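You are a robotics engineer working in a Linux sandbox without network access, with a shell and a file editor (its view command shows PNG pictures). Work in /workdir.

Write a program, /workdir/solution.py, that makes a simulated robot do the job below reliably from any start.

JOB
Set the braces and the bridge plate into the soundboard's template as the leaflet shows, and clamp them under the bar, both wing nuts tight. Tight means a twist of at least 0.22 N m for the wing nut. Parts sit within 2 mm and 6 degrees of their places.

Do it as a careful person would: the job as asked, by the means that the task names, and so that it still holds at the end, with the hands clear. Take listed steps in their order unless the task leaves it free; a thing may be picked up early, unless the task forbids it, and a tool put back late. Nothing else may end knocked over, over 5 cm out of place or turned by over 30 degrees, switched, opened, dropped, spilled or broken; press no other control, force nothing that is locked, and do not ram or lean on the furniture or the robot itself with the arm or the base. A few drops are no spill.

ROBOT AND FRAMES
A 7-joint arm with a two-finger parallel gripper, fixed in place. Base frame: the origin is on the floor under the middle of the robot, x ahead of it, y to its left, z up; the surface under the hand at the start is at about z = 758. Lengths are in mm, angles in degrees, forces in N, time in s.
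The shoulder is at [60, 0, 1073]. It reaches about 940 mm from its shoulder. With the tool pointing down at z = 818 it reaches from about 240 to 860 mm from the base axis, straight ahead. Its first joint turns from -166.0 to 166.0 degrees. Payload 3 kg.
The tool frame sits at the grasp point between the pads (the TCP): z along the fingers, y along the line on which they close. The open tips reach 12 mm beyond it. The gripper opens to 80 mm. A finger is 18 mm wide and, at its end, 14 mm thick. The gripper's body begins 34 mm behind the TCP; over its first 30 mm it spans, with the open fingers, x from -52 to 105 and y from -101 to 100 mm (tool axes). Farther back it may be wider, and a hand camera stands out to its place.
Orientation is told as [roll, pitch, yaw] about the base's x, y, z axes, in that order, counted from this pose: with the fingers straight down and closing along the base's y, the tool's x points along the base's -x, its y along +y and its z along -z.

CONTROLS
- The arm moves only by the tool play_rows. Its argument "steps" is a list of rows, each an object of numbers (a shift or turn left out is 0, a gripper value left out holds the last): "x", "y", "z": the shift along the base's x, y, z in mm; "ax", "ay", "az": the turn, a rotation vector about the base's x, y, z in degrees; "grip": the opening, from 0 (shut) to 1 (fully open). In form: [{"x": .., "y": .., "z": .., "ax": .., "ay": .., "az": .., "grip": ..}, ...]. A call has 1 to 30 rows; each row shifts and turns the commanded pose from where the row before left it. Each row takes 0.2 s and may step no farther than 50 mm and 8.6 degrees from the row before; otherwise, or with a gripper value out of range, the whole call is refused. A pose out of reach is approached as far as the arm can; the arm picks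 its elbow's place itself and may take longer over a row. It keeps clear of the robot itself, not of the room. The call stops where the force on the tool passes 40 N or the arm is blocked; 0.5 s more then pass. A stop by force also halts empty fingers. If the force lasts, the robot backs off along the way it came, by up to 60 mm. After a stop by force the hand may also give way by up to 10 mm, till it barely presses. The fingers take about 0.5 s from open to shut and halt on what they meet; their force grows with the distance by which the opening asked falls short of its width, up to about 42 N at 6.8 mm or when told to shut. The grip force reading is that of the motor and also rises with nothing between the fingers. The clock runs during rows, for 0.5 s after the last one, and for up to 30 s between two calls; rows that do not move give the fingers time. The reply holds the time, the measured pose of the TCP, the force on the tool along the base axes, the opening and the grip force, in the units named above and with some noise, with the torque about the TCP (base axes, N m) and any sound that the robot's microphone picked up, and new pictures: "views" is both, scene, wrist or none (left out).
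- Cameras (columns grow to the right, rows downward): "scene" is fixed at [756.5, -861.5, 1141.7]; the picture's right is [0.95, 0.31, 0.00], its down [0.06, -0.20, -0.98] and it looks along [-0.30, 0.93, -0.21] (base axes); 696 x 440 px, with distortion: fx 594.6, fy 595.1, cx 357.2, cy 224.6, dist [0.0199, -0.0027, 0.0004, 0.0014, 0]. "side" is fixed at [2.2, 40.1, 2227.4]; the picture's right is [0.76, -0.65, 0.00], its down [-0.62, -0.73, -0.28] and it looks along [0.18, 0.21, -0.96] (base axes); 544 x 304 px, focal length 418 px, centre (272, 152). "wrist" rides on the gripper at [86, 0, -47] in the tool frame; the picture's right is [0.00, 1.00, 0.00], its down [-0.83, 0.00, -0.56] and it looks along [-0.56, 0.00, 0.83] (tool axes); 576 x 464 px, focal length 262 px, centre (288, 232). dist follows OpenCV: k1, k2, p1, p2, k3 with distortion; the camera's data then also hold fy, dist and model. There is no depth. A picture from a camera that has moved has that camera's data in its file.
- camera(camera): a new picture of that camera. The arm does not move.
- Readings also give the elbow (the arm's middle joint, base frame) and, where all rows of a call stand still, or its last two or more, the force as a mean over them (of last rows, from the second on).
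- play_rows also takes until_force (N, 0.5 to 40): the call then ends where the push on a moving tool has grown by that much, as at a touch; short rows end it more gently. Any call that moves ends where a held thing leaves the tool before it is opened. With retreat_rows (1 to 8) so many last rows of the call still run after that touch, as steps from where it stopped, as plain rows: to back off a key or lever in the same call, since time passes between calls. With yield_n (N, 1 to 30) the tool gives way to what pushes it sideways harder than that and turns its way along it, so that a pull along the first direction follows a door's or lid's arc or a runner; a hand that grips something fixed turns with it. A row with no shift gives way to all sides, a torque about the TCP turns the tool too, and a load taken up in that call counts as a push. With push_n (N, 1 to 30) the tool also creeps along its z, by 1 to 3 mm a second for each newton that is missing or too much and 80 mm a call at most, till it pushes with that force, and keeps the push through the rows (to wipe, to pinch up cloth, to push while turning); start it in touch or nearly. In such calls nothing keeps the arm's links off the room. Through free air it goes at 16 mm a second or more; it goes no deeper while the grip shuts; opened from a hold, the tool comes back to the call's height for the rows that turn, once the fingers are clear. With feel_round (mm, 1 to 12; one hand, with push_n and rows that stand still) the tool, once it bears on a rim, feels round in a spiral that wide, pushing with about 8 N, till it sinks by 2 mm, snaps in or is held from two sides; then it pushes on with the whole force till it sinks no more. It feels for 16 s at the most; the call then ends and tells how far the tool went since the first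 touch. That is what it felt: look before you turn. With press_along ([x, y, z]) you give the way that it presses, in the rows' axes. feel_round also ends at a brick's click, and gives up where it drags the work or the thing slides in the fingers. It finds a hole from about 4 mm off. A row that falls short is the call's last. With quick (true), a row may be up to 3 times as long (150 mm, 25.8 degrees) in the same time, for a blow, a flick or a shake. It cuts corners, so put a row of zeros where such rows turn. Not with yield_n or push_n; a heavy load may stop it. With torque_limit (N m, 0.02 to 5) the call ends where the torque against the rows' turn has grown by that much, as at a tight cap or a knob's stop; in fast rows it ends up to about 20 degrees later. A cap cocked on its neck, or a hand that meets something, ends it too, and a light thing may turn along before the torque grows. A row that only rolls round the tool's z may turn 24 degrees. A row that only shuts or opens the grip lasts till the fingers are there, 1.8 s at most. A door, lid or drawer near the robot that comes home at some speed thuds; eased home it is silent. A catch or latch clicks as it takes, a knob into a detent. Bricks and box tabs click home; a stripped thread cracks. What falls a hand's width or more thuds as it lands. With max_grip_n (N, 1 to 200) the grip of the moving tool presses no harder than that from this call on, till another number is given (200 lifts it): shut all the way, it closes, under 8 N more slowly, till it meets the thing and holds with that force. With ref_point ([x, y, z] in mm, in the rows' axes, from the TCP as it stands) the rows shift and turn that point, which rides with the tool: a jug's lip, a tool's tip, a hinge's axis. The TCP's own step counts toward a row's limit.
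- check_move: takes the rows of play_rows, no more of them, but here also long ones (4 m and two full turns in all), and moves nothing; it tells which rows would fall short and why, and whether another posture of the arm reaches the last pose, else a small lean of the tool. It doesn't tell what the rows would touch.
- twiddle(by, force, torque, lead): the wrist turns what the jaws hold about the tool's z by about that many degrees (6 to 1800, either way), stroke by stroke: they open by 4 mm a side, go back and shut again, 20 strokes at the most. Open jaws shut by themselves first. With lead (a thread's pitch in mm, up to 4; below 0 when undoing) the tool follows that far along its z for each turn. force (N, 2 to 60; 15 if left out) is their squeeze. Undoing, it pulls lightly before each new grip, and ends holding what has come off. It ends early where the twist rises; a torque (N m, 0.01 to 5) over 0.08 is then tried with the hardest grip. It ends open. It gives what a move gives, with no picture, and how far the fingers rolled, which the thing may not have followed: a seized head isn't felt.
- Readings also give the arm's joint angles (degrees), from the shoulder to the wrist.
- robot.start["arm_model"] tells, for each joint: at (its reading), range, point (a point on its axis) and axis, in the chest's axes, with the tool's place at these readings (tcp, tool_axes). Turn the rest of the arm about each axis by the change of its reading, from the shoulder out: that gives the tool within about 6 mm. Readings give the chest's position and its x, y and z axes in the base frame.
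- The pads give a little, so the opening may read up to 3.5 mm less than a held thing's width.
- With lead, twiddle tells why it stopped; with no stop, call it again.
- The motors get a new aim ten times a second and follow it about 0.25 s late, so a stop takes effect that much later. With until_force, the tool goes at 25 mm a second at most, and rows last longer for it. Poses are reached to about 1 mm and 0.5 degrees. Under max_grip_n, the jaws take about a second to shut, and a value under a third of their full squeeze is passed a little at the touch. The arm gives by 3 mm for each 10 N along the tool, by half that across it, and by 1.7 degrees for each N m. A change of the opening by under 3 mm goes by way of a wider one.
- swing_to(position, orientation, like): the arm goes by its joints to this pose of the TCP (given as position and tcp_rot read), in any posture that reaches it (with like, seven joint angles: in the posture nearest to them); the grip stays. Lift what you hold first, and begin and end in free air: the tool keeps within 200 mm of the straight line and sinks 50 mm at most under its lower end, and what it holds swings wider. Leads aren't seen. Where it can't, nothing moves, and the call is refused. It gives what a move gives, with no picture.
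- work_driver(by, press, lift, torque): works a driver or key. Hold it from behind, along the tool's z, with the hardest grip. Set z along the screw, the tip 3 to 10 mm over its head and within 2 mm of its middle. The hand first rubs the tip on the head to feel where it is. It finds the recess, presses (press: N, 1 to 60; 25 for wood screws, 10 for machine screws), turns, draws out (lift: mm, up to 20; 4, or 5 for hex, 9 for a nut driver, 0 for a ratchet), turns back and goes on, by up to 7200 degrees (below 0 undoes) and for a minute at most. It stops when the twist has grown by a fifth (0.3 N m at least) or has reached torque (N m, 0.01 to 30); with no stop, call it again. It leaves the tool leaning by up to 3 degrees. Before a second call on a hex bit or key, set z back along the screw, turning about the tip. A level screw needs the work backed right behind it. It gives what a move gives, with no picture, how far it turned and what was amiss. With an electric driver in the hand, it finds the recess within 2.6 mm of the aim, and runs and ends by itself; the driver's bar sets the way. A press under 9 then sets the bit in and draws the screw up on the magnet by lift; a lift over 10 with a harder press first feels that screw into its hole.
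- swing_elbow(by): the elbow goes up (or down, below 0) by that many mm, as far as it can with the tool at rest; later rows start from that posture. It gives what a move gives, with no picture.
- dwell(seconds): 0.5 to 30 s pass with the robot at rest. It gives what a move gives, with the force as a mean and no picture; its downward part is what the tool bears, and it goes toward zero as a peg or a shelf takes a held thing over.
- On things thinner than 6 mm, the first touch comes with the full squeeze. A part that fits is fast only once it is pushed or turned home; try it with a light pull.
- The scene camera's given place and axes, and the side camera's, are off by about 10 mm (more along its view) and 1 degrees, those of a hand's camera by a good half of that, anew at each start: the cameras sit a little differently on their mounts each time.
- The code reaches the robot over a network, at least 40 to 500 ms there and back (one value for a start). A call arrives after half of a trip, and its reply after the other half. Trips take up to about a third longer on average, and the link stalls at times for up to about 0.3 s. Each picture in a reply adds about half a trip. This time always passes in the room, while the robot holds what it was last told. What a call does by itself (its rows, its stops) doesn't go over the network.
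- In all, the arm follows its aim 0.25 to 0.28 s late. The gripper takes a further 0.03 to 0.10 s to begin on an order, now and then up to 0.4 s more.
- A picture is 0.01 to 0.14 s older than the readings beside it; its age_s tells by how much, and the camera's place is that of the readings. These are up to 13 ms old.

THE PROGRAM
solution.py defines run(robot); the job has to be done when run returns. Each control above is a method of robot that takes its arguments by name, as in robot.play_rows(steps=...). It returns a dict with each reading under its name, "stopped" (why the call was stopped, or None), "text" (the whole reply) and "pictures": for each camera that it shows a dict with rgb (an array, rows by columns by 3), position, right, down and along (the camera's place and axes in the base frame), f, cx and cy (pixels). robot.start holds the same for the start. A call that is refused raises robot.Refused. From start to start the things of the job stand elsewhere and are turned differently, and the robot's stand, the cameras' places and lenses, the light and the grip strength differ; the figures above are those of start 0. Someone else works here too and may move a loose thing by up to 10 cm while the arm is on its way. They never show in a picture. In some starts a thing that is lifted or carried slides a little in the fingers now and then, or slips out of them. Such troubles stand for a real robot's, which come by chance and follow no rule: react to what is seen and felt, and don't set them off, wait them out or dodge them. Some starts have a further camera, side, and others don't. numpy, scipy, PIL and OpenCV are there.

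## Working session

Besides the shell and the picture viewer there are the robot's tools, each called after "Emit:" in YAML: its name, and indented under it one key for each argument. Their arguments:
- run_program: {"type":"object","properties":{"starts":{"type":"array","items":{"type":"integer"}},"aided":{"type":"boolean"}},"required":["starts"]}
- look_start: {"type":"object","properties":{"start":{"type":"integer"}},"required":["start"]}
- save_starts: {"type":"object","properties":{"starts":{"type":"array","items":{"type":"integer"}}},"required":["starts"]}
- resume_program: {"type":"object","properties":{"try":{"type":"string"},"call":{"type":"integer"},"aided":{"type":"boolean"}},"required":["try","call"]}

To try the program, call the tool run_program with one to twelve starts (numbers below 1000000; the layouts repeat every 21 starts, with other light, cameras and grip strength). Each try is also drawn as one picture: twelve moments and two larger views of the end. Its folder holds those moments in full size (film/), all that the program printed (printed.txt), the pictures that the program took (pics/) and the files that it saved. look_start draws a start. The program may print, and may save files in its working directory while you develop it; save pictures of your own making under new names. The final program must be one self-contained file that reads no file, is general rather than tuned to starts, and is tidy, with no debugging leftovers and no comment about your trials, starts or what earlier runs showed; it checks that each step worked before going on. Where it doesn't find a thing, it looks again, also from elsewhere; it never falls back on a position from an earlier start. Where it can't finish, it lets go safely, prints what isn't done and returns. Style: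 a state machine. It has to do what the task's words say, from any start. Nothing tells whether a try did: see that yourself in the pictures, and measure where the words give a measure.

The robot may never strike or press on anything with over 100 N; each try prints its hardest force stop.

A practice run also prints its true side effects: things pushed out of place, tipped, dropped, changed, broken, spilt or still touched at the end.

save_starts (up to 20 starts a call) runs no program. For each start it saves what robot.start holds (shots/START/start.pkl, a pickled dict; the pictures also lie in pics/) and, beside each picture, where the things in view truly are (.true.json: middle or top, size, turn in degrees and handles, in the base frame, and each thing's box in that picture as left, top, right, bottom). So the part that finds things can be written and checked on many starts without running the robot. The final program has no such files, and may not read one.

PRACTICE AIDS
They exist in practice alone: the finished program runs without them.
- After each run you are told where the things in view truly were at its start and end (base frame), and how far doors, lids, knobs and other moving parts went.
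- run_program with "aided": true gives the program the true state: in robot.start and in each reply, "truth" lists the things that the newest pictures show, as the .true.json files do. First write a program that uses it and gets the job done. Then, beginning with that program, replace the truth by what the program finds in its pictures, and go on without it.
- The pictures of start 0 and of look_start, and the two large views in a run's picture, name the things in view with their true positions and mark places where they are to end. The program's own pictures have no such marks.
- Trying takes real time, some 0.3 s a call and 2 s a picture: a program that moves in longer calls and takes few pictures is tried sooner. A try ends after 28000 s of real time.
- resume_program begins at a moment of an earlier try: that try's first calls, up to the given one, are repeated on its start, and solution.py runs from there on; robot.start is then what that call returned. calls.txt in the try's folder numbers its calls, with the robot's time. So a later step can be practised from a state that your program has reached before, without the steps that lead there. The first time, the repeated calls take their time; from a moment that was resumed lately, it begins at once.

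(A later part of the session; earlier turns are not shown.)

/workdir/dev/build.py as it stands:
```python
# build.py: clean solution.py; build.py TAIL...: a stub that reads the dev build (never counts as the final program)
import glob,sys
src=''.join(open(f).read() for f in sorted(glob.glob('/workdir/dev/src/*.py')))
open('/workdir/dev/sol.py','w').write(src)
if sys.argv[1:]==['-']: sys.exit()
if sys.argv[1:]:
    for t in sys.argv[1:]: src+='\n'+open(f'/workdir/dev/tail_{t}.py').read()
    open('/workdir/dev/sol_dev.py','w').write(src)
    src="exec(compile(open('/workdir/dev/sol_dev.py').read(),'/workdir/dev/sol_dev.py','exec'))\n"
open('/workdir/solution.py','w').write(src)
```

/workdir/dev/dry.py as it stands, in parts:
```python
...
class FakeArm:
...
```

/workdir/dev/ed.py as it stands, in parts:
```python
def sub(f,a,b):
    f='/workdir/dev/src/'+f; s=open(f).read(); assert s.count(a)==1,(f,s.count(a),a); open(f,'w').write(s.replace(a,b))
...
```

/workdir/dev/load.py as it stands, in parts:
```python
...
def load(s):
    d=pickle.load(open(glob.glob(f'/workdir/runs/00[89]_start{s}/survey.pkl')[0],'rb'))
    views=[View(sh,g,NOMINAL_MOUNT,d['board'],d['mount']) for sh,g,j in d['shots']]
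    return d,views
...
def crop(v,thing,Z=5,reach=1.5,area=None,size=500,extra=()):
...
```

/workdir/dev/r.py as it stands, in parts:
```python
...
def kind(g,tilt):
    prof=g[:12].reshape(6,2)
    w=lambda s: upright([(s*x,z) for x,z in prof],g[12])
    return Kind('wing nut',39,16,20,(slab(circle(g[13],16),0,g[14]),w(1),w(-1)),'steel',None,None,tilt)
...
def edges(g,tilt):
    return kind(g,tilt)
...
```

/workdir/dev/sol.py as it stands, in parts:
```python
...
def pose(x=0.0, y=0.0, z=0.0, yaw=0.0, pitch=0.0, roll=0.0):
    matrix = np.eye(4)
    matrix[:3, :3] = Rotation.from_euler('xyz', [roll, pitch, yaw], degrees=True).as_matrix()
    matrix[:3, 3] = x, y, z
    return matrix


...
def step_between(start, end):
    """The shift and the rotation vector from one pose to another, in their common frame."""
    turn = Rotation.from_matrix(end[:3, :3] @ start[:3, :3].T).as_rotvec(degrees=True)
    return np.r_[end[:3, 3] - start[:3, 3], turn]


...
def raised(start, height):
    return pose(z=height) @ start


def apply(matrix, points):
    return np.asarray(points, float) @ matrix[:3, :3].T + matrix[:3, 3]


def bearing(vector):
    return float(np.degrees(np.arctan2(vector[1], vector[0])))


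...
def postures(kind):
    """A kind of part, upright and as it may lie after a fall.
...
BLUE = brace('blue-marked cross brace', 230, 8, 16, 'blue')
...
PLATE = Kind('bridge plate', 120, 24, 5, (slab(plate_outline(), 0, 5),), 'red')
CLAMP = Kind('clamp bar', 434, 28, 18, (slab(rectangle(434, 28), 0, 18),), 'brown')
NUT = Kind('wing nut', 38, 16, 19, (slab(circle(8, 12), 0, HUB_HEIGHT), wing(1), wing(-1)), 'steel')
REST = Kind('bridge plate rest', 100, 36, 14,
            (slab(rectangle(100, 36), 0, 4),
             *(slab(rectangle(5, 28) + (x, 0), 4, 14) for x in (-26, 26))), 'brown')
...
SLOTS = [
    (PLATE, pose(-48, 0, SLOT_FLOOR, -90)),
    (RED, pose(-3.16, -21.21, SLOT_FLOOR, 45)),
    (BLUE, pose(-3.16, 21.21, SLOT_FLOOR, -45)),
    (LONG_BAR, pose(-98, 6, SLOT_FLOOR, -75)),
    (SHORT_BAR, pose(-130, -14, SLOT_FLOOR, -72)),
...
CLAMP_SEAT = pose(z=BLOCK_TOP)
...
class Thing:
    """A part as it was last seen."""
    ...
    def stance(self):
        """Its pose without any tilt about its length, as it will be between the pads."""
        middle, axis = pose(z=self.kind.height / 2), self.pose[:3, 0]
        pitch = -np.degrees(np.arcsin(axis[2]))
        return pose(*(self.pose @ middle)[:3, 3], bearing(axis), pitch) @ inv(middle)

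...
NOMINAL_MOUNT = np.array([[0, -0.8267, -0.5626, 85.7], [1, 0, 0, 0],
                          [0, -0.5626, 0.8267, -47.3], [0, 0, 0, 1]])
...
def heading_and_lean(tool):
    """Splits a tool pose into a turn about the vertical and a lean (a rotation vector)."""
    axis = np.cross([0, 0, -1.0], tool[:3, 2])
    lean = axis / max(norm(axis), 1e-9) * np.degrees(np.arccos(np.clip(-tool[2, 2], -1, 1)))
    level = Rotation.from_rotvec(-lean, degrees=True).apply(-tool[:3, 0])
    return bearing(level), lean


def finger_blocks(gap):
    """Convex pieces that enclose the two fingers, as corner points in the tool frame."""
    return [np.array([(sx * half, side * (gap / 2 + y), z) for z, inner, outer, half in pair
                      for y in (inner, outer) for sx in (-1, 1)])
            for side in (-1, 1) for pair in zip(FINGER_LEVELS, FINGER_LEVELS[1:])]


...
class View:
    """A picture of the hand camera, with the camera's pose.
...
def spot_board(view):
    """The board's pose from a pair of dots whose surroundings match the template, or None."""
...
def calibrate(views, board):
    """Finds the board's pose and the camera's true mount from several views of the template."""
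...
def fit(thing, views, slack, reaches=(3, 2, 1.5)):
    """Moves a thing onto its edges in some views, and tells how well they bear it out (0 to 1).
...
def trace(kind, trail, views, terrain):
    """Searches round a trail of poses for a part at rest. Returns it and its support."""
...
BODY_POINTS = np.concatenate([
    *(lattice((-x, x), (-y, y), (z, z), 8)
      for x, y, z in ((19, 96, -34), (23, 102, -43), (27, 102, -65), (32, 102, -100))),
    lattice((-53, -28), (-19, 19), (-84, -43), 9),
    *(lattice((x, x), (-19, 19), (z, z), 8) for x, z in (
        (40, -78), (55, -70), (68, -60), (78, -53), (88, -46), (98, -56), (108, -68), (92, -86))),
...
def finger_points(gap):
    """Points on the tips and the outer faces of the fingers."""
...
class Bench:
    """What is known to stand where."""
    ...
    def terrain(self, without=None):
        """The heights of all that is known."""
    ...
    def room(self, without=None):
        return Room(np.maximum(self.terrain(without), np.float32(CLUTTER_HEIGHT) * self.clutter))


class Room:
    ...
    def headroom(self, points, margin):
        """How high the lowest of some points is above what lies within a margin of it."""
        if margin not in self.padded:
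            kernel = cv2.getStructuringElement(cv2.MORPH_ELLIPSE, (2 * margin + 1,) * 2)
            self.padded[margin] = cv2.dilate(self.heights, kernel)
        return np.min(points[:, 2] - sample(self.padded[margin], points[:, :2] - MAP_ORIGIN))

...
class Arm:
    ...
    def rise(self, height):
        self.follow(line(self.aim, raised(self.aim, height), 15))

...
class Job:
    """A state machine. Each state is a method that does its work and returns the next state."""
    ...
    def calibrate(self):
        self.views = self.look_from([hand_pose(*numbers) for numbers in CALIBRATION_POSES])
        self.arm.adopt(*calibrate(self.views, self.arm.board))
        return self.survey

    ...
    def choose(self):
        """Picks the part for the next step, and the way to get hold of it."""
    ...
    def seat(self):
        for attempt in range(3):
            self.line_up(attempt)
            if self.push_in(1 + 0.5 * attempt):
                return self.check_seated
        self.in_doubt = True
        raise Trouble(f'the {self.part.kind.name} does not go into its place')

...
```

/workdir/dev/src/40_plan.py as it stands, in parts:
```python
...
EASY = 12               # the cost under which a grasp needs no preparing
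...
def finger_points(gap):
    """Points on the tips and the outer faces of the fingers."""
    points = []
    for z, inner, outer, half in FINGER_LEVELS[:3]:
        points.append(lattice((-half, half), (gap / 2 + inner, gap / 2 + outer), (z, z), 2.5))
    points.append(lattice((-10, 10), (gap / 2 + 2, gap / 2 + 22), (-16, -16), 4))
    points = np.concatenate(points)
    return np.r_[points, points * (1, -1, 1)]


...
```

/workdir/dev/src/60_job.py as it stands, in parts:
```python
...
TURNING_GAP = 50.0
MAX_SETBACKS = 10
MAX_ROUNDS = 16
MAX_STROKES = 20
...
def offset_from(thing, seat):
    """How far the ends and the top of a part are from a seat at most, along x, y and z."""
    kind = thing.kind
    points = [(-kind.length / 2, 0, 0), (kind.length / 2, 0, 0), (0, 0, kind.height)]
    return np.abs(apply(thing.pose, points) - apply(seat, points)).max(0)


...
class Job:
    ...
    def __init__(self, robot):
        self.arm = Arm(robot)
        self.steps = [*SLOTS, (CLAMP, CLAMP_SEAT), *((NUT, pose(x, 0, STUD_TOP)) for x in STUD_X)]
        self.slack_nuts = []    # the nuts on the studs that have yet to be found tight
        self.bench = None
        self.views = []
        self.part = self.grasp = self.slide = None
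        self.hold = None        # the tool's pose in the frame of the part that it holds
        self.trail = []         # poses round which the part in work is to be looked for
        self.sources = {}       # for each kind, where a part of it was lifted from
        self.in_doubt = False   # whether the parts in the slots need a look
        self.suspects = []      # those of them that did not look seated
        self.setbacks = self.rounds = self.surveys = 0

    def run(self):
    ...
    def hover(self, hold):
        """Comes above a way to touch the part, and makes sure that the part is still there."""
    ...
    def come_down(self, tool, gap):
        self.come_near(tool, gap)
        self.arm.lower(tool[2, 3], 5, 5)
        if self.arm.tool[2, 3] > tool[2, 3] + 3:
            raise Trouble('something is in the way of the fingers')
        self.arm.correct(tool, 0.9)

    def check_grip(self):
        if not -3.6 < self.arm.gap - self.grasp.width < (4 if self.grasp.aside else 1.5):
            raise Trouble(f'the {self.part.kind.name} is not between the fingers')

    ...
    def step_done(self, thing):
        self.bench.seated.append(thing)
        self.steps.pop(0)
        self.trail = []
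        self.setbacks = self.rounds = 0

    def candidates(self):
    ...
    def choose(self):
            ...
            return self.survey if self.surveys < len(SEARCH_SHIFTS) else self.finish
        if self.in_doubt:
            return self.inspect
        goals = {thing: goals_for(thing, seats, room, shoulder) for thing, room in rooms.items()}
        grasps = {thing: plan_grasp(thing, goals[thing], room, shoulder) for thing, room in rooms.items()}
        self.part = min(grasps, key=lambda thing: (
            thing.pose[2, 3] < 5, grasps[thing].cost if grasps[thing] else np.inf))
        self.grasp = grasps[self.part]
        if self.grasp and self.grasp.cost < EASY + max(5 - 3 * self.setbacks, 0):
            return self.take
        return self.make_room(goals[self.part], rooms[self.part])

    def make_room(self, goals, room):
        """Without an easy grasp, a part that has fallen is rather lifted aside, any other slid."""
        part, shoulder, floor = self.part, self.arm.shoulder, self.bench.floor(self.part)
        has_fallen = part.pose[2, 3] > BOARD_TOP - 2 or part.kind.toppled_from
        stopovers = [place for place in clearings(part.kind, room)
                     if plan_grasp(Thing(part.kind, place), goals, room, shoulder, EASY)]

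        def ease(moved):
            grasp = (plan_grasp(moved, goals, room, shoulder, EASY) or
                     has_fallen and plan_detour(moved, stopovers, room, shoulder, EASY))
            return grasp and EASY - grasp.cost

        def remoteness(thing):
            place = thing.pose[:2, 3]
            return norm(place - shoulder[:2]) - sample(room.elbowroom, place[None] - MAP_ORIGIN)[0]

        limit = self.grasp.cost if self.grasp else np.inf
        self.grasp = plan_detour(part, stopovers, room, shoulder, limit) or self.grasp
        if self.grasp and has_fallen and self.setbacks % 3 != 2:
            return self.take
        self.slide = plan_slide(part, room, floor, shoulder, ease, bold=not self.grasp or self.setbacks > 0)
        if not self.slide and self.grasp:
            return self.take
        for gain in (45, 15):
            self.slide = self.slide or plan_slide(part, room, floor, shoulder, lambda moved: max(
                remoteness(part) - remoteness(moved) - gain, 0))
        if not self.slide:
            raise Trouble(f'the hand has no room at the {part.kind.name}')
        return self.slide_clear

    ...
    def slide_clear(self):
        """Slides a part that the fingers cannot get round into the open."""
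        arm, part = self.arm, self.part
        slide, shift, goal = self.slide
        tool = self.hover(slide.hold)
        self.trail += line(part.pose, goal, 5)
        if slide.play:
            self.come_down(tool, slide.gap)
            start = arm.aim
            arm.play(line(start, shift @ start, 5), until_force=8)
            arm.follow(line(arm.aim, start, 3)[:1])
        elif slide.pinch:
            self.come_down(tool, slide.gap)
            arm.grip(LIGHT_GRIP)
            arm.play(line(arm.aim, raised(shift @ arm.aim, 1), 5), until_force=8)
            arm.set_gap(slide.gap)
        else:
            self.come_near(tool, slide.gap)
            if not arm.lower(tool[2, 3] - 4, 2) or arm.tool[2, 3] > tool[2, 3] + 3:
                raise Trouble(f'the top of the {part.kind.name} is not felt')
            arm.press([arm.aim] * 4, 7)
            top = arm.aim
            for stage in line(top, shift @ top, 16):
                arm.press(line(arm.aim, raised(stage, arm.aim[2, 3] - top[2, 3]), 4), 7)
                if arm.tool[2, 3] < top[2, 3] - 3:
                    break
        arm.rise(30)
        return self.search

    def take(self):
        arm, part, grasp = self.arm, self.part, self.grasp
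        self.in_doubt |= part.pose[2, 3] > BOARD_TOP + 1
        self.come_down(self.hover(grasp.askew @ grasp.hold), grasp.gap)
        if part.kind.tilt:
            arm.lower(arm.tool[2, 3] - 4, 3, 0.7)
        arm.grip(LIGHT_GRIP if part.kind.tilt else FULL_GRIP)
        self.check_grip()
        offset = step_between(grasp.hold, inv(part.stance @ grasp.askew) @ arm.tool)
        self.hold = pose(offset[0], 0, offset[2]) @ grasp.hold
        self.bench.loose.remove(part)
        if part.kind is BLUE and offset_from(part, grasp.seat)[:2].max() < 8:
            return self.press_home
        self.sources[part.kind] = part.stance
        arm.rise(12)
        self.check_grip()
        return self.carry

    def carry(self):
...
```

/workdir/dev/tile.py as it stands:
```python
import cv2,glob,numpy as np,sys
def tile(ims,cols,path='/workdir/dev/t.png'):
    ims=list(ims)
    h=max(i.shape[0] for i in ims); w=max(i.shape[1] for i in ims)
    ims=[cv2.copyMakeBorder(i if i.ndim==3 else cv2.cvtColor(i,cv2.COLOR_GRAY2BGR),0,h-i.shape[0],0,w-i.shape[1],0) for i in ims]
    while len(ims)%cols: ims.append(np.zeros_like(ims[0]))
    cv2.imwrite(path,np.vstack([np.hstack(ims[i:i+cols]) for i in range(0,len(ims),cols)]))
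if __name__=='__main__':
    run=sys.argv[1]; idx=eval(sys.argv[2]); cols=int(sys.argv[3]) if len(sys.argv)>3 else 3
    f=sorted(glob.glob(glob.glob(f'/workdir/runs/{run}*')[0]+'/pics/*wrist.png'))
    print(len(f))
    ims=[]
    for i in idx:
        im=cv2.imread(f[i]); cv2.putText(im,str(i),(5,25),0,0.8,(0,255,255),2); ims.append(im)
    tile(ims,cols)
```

View /workdir/dev/t.png

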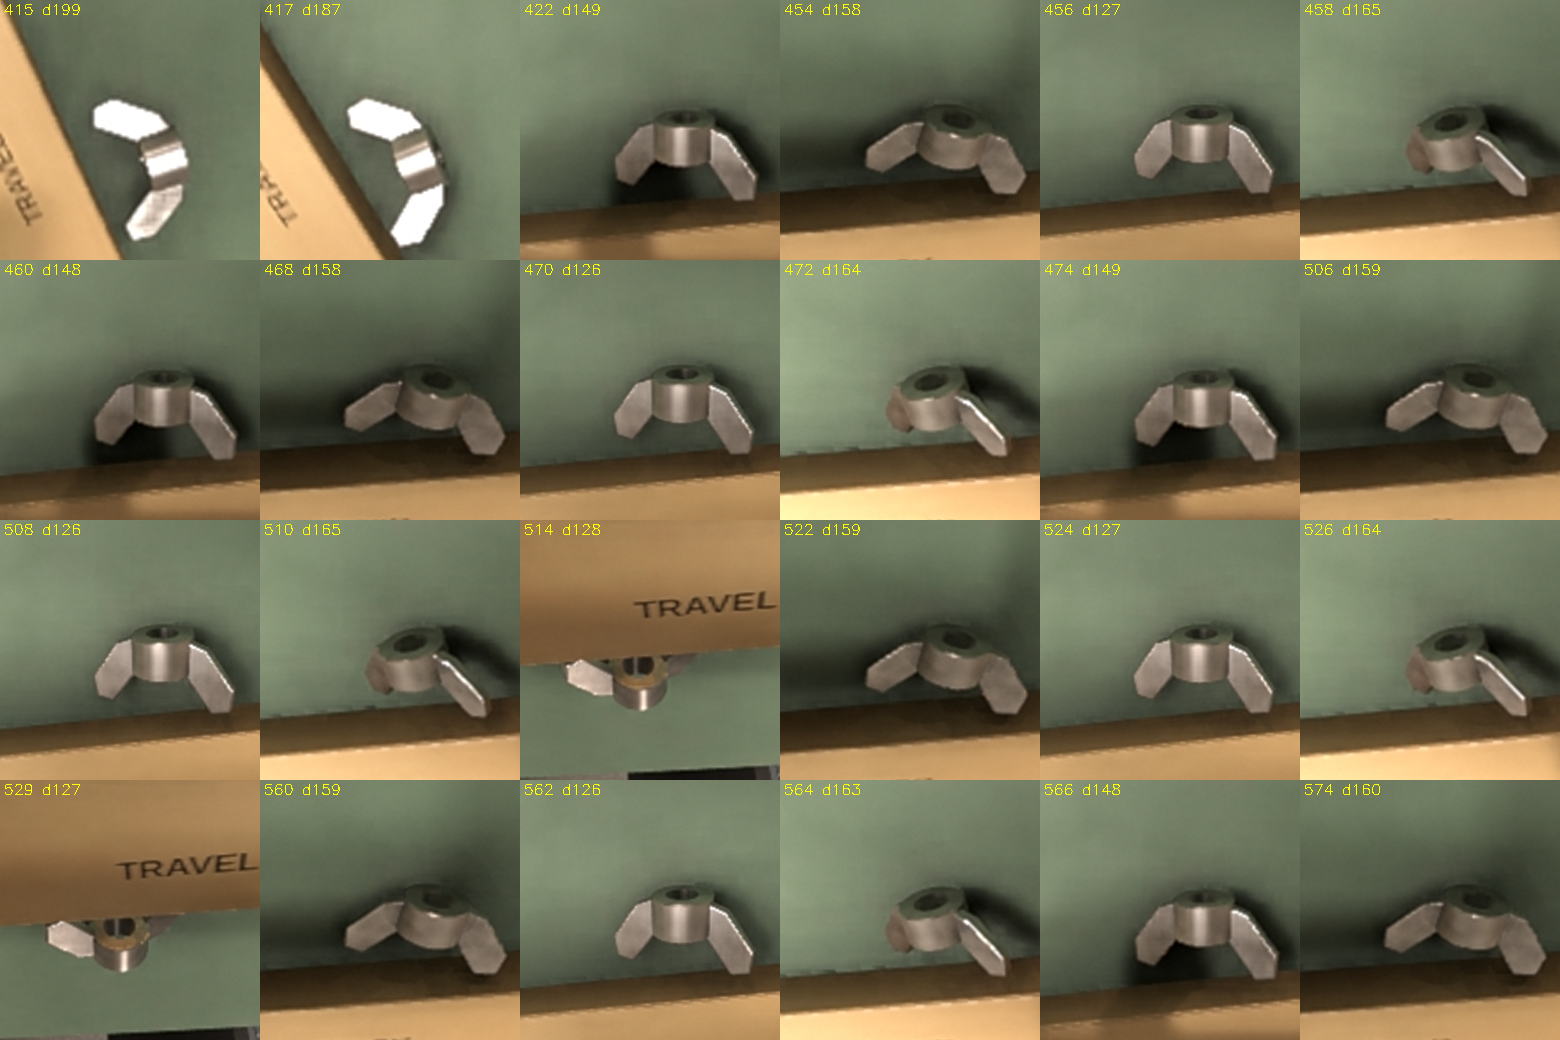

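```bash
cd /workdir/dev && cat > raw.py <<'E'
# a run without log.pkl: views from its pics
from load import *
class Raw:
    def __init__(s,name):
        s.dir=glob.glob(f'/workdir/runs/{name}')[0]; s.ids=sorted(int(f.split('/')[-1].split('_')[0]) for f in glob.glob(s.dir+'/pics/*_wrist.json'))
        s.board,s.mount=np.eye(4),NOMINAL_MOUNT
        for k,i in enumerate(s.ids):
            b=spot_board(s.view(i))
            if b is not None: break
        s.board=b; s.first=s.ids[k+1:k+13]; s.board,s.mount=calibrate([s.view(i) for i in s.first[:5]],b)
        s.shoulder=apply(inv(s.board),(60,0,1073))
    def view(s,i,gap=80):
        shot=json.load(open(f'{s.dir}/pics/{i:03d}_wrist.json')); shot['rgb']=cv2.imread(f'{s.dir}/pics/{i:03d}_wrist.png')[...,::-1]
        v=View(shot,gap,NOMINAL_MOUNT,s.board,s.mount); v.index=i; return v
E
cat > /tmp/c.py <<'E'
import sys; sys.path.insert(0,'/workdir/dev')
from raw import *
from dry import FakeArm
np.set_printoptions(precision=1,suppress=True)
R=Raw('065_start335'); B=Bench([R.view(i) for i in R.first]); B.seated=[Thing(k,s) for k,s in [*SLOTS,(CLAMP,CLAMP_SEAT)]]
tr=inv(R.board)@pose(356,374,748,-53); print('true',tr[:3,3],bearing(tr[:3,0])); ims=[]
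for ids,h in (((415,417,419),422),((454,456,458),460),((468,470,472),474),((506,508,510),514),((522,524,526),529)):
    B.loose=[]; vs=[R.view(i) for i in ids]; t,s=trace(NUT,[tr@pose(yaw=90)],vs,B.terrain())
    print(ids,postures(NUT).index(t.kind),t.pose[:3,3],Rotation.from_matrix(t.pose[:3,:3]).as_euler('xyz',degrees=True),round(s,2),t.kind.length,t.kind.width,t.kind.height)
    ims+=[crop(vs[1],t,size=300)]
    job=Job.__new__(Job); sol.Arm=lambda r:FakeArm(R.shoulder); job.__init__(None); job.bench=B; B.loose=[t]; job.steps=job.steps[-2:]
    nxt=job.choose(); g=job.grasp
    seen,sup=fit(t,[R.view(h,70)],(1.5,1.5,0,0,0,2),(6,3,1.5)); ims+=[crop(R.view(h,70),seen,size=300)]
    tool=seen.stance@g.askew@g.hold; fp=apply(tool,finger_points(g.gap)); room=B.room(t)
    print('  ',nxt.__name__,'hold',g.hold[:3,3],heading_and_lean(g.hold),g.gap,round(g.cost,1),'seat',g.seat[:3,3],'hover shift',step_between(t.pose,seen.pose),round(sup,2))
    print('   tool',tool[:3,3],'actual hover',R.view(h).tool[:3,3],heading_and_lean(R.view(h).tool),'finger ymax',fp[fp[:,2]<19,1].max().round(1),'zmin',fp[:,2].min().round(1),'body headroom',room.headroom(apply(tool,BODY_POINTS),1))
cv2.imwrite('t.png',np.vstack([np.hstack(ims[0::2]),np.hstack(ims[1::2])]))
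E
python3 /tmp/c.py
```

```text
true [ 107.  -159.4    7.8] -8.007637830415508
(415, 417, 419) 2 [ 101.5 -157.9   -0.1] [ 0.5 -0.  84.7] 0.79 19 36 16
   take hold [ 4.5  0.  16.6] (0.0, array([ 0., 28.,  0.])) 48 4.0 seat [193.  -90.   27.2] hover shift [-0.2  0.2  0.   0.  -0.   0.6] 0.64
   tool [ 101.8 -153.2   16.5] actual hover [ 101.9 -152.7   66.6] (84.56035229077203, array([-27.8,   2.4,   0. ])) finger ymax -138.8 zmin 1.5 body headroom 5.684052331296577
(454, 456, 458) 2 [ 101.5 -157.9   -0.1] [-1.3 -0.4 84. ] 0.57 19 36 16
   take hold [ 4.5  0.  16.5] (0.0, array([ 0., 28.,  0.])) 44 5.7 seat [193.  -90.   27.2] hover shift [ 0.1  0.2  0.  -0.  -0.   0.3] 0.63
   tool [ 101.9 -153.3   16.5] actual hover [ 102.1 -153.9   65.6] (84.2112333897963, array([-27.5,   3. ,   0. ])) finger ymax -138.5 zmin 1.5 body headroom 6.0174019247766
(468, 470, 472) 2 [ 101.6 -157.8   -0.3] [-2.  -0.4 83.6] 0.49 19 36 16
   take hold [ 4.5  0.  16.8] (0.0, array([ 0., 28.,  0.])) 44 6.3 seat [193.  -90.   27.2] hover shift [ 0.2  0.5  0.  -0.  -0.   0.4] 0.75
   tool [ 102.  -152.9   16.5] actual hover [ 101.9 -153.4   67.4] (83.66614530308273, array([-27.3,   2.7,   0. ])) finger ymax -137.9 zmin 1.5 body headroom 5.994268695398588
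(506, 508, 510) 2 [ 101.4 -158.     0.1] [-1.8 -0.5 83.7] 0.6 19 36 16
   take hold [ 2.2  0.  14.7] (180.0, array([ 0., 16.,  0.])) 44 4.1 seat [-193.   -90.    27.2] hover shift [ 0.2  1.4  0.   0.   0.  -0.9] 0.1
   tool [ 101.6 -154.4   14.9] actual hover [ 100.9 -154.7   65.2] (-96.59225895191298, array([-15.3,   1.8,   0. ])) finger ymax -144.5 zmin 0.7 body headroom 3.170121401488558
(522, 524, 526) 2 [ 101.5 -158.     0.1] [-1.3 -0.6 84. ] 0.55 19 36 16
   take hold [ 2.2  0.  14.7] (180.0, array([ 0., 16.,  0.])) 44 4.2 seat [-193.   -90.    27.2] hover shift [ 0.3  0.7  0.   0.   0.  -1.3] 0.1
   tool [ 101.9 -155.2   14.8] actual hover [ 101.9 -155.8   64.5] (-96.01244942631766, array([-15.2,   1.3,   0. ])) finger ymax -145.2 zmin 0.7 body headroom 3.4274506088952705
```

View /workdir/dev/t.png

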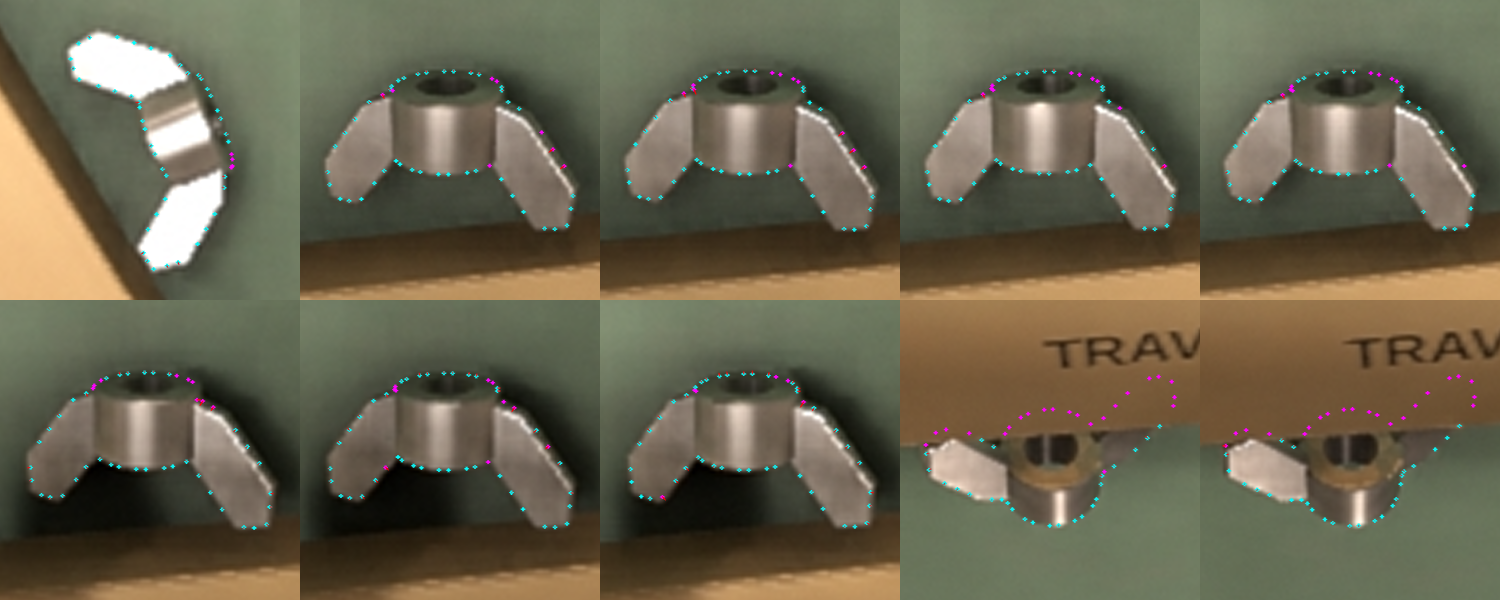

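```bash
cd /workdir; python3 - <<'E'
import sys; sys.path.insert(0,'dev')
from ed import *
F='40_plan.py'
sub(F,'''    """Points on the tips and the outer faces of the fingers."""''','''    """Points on the fingers: across their tips and some sections, and along their edges."""''')
sub(F,'''    return np.r_[points, points * (1, -1, 1)]
''','''    edges = [np.linspace(*np.split(block, 2), 8).reshape(-1, 3) for block in finger_blocks(gap)]
    return np.concatenate([points, points * (1, -1, 1), *edges])
''')
F='60_job.py'
sub(F,'''MAX_SETBACKS = 10
''','''MAX_MISSES = 2
MAX_SETBACKS = 10
''')
sub(F,'''        self.setbacks = self.rounds = self.surveys = 0
''','''        self.misses = 0         # how often the part could not be gripped where it now lies
        self.setbacks = self.rounds = self.surveys = 0
''')
sub(F,'''        if self.grasp and self.grasp.cost < EASY + max(5 - 3 * self.setbacks, 0):
''','''        if self.grasp and self.grasp.cost < EASY + max(5 - 3 * self.setbacks, 0) and self.misses < MAX_MISSES:
''')
sub(F,'''        if self.grasp and has_fallen and self.setbacks % 3 != 2:
''','''        if self.grasp and has_fallen and self.misses < MAX_MISSES:
''')
sub(F,'''        tool = self.hover(slide.hold)
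''','''        tool = self.hover(slide.hold)
        self.misses = 0
''')
sub(F,'''        self.come_down(self.hover(grasp.askew @ grasp.hold), grasp.gap)
''','''        tool = self.hover(grasp.askew @ grasp.hold)
        self.misses += 1
        self.come_down(tool, grasp.gap)
''')
sub(F,'''        if part.kind is BLUE and offset_from(part, grasp.seat)[:2].max() < 8:
            return self.press_home
        self.sources[part.kind] = part.stance
        arm.rise(12)
        self.check_grip()
        return self.carry
''','''        hangs_at_crossing = part.kind is BLUE and offset_from(part, grasp.seat)[:2].max() < 8
        if not hangs_at_crossing:
            self.sources[part.kind] = part.stance
            arm.rise(12)
            self.check_grip()
        self.misses = 0
        return self.press_home if hangs_at_crossing else self.carry
''')
sub(F,'''        self.setbacks = self.rounds = 0
''','''        self.misses = self.setbacks = self.rounds = 0
''')
E
python3 dev/build.py -; python3 dev/unused.py
cd dev; cat > nutcov2.py <<'E'
# coverage for nuts that have fallen right beside the board
from dry import *
rng=np.random.default_rng(int(sys.argv[1])); from collections import Counter; C=Counter()
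for i in range(int(sys.argv[2])):
    D=LAY[int(rng.integers(21))]
    B=Bench.__new__(Bench); B.fixed,B.surface,B.region,B.clutter=D['fixed'],D['surface'],D['region'],D['clutter'].copy()
    B.seated=[Thing(k,s) for k,s in [*SLOTS,(CLAMP,CLAMP_SEAT)]]; B.rests=[Thing(REST,raised(p,-14)) for k,p in D['loose'] if k==PLATE.name]
    n=rng.choice([0,1,1,2,3]); k=postures(NUT)[n]; yaw=rng.uniform(0,360); c=np.concatenate(Thing(k,pose(yaw=yaw)).corners); gap=rng.uniform(0,14); w=rng.choice([0,0,1,-1])
    xy=np.array((rng.uniform(-220,220),-142-gap-c[:,1].max()) if w==0 else (w*(225+gap+(-w*c[:,0]).max()),rng.uniform(-140,60)))
    t=Thing(k,pose(*xy,0,yaw)); B.loose=[t]; side=rng.integers(2)
    job=Job.__new__(Job); sol.Arm=lambda r:FakeArm(D['shoulder']); job.__init__(None); job.bench=B; job.steps=[job.steps[-2+side]]; out=[]; t0=time.time()
    if len(sys.argv)>3 and str(i) not in sys.argv[3:]: continue
    for _ in range(5):
        try: nxt=job.choose()
        except Trouble as e: out.append('FAIL'); break
        if nxt==job.slide_clear: sl=job.slide[0]; out.append('rake' if sl.play else 'pinch' if sl.pinch else 'press'); t.pose=job.slide[2]
        else: out.append('take' if job.grasp.seat[2,3]>10 else 'aside'); break
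    C[(min(int(n),2),*out)]+=1
    if out[-1] not in('take','aside'): print(i,n,xy.round(),round(yaw),'gap',round(gap),out,round(time.time()-t0),flush=True)
print(sorted(C.items()))
E
export OMP_NUM_THREADS=1; (timeout 560 python3 nutcov2.py 1 70 > /tmp/n1.txt 2>&1 & timeout 560 python3 nutcov2.py 2 70 >/tmp/n2.txt 2>&1; wait); cat /tmp/n1.txt /tmp/n2.txt
```

```text
unused ['__init__']
58 0 [  64. -151.] 9 gap 1 ['FAIL'] 1
[((0, 'FAIL'), 1), ((0, 'pinch', 'take'), 5), ((0, 'take'), 10), ((1, 'aside'), 3), ((1, 'press', 'aside'), 13), ((1, 'press', 'take'), 8), ((1, 'rake', 'aside'), 2), ((1, 'rake', 'take'), 2), ((1, 'take'), 1), ((2, 'press', 'aside'), 1), ((2, 'press', 'take'), 15), ((2, 'rake', 'take'), 3), ((2, 'take'), 6)]
[((0, 'pinch', 'take'), 3), ((0, 'take'), 11), ((1, 'aside'), 4), ((1, 'press', 'aside'), 12), ((1, 'press', 'take'), 7), ((1, 'rake', 'aside'), 3), ((1, 'take'), 1), ((2, 'press', 'take'), 20), ((2, 'rake', 'take'), 3), ((2, 'take'), 6)]
```

```bash
cd /workdir; ls; md5sum solution.py dev/clean_ctx13.py; ls dev; wc -l dev/src/*
```

```text
dev
pics
runs
shots
solution.py
start0
c80e6d20d2dc48800367293ae7e55bbc  solution.py
c80e6d20d2dc48800367293ae7e55bbc  dev/clean_ctx13.py
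a.py
b.py
ba8.pkl
base.py
build.py
c.py
clean_ctx12.py
clean_ctx13.py
crop.py
d.py
dry.py
dryA.txt
dryB.txt
dryC.txt
dryD.txt
drym.py
e.py
e1.py
e2.py
e3.py
e4.py
e5.py
e6.py
e7.py
e8.py
e9.py
ed.py
endcheck.py
f.py
fitgeo.py
fl.sh
forced.py
fs.sh
g.py
geo.py
h.py
health.py
i.py
init.pkl
j.py
k.py
l.py
lay.py
lays.pkl.gz
lays.py
lg.sh
load.py
m.py
m_scene_0.png
m_scene_1.png
m_scene_2.png
m_side_0.png
m_side_1.png
m_side_2.png
m_wrist_0.png
m_wrist_1.png
m_wrist_2.png
mk13.py
mont.py
n.py
nl.sh
nutcov.py
nutcov2.py
nutpics.py
o.py
p.py
pair.py
q.py
r.py
raw.py
s.py
show.py
show2.py
show3.py
show4.py
sol.py
sol_dev.py
src
src_ctx10
src_ctx11
src_ctx12
src_ctx13
src_ctx3
src_ctx6
src_ctx7
src_ctx8
src_ctx9
t.png
t2.png
tail_lib.py
tail_log.py
tail_p.py
tail_s.py
tail_stop.py
tail_survey.py
tail_x1.py
tail_x10.py
tail_x11.py
tail_x12.py
tail_x13.py
tail_x14.py
tail_x15.py
tail_x16.py
tail_x17.py
tail_x18.py
tail_x19.py
tail_x2.py
tail_x3.py
tail_x4.py
tail_x5.py
tail_x6.py
tail_x6b.py
tail_x7.py
tail_x8.py
tail_x9.py
tile.py
u.py
unused.py
v.py
w.py
why.py
y.py
y2.py
z.py
   312 dev/src/10_model.py
   242 dev/src/20_view.py
   288 dev/src/30_fit.py
   109 dev/src/35_trace.py
   560 dev/src/40_plan.py
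   136 dev/src/50_arm.py
   618 dev/src/60_job.py
  2265 total
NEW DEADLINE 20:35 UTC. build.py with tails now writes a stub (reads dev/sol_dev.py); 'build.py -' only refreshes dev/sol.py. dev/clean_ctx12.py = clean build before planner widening
run 059 (273-277, clean build) 5/5
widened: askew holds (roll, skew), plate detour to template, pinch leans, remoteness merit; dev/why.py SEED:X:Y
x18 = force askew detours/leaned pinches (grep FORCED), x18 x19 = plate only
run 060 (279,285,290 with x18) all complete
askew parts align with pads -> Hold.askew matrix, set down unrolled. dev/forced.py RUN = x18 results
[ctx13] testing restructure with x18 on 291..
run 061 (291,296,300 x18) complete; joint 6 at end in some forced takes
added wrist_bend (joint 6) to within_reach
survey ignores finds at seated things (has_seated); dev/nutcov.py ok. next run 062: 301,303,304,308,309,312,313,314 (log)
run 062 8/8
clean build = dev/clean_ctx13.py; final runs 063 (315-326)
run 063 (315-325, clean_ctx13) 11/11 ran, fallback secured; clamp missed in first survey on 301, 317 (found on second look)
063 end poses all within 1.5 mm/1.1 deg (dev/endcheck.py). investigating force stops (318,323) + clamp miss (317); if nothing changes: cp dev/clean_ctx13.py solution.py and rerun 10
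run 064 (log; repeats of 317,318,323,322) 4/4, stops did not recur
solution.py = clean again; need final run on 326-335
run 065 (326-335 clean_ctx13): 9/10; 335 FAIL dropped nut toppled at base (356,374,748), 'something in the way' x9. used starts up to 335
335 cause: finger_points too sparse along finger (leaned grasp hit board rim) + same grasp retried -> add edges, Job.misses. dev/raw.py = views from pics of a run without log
```

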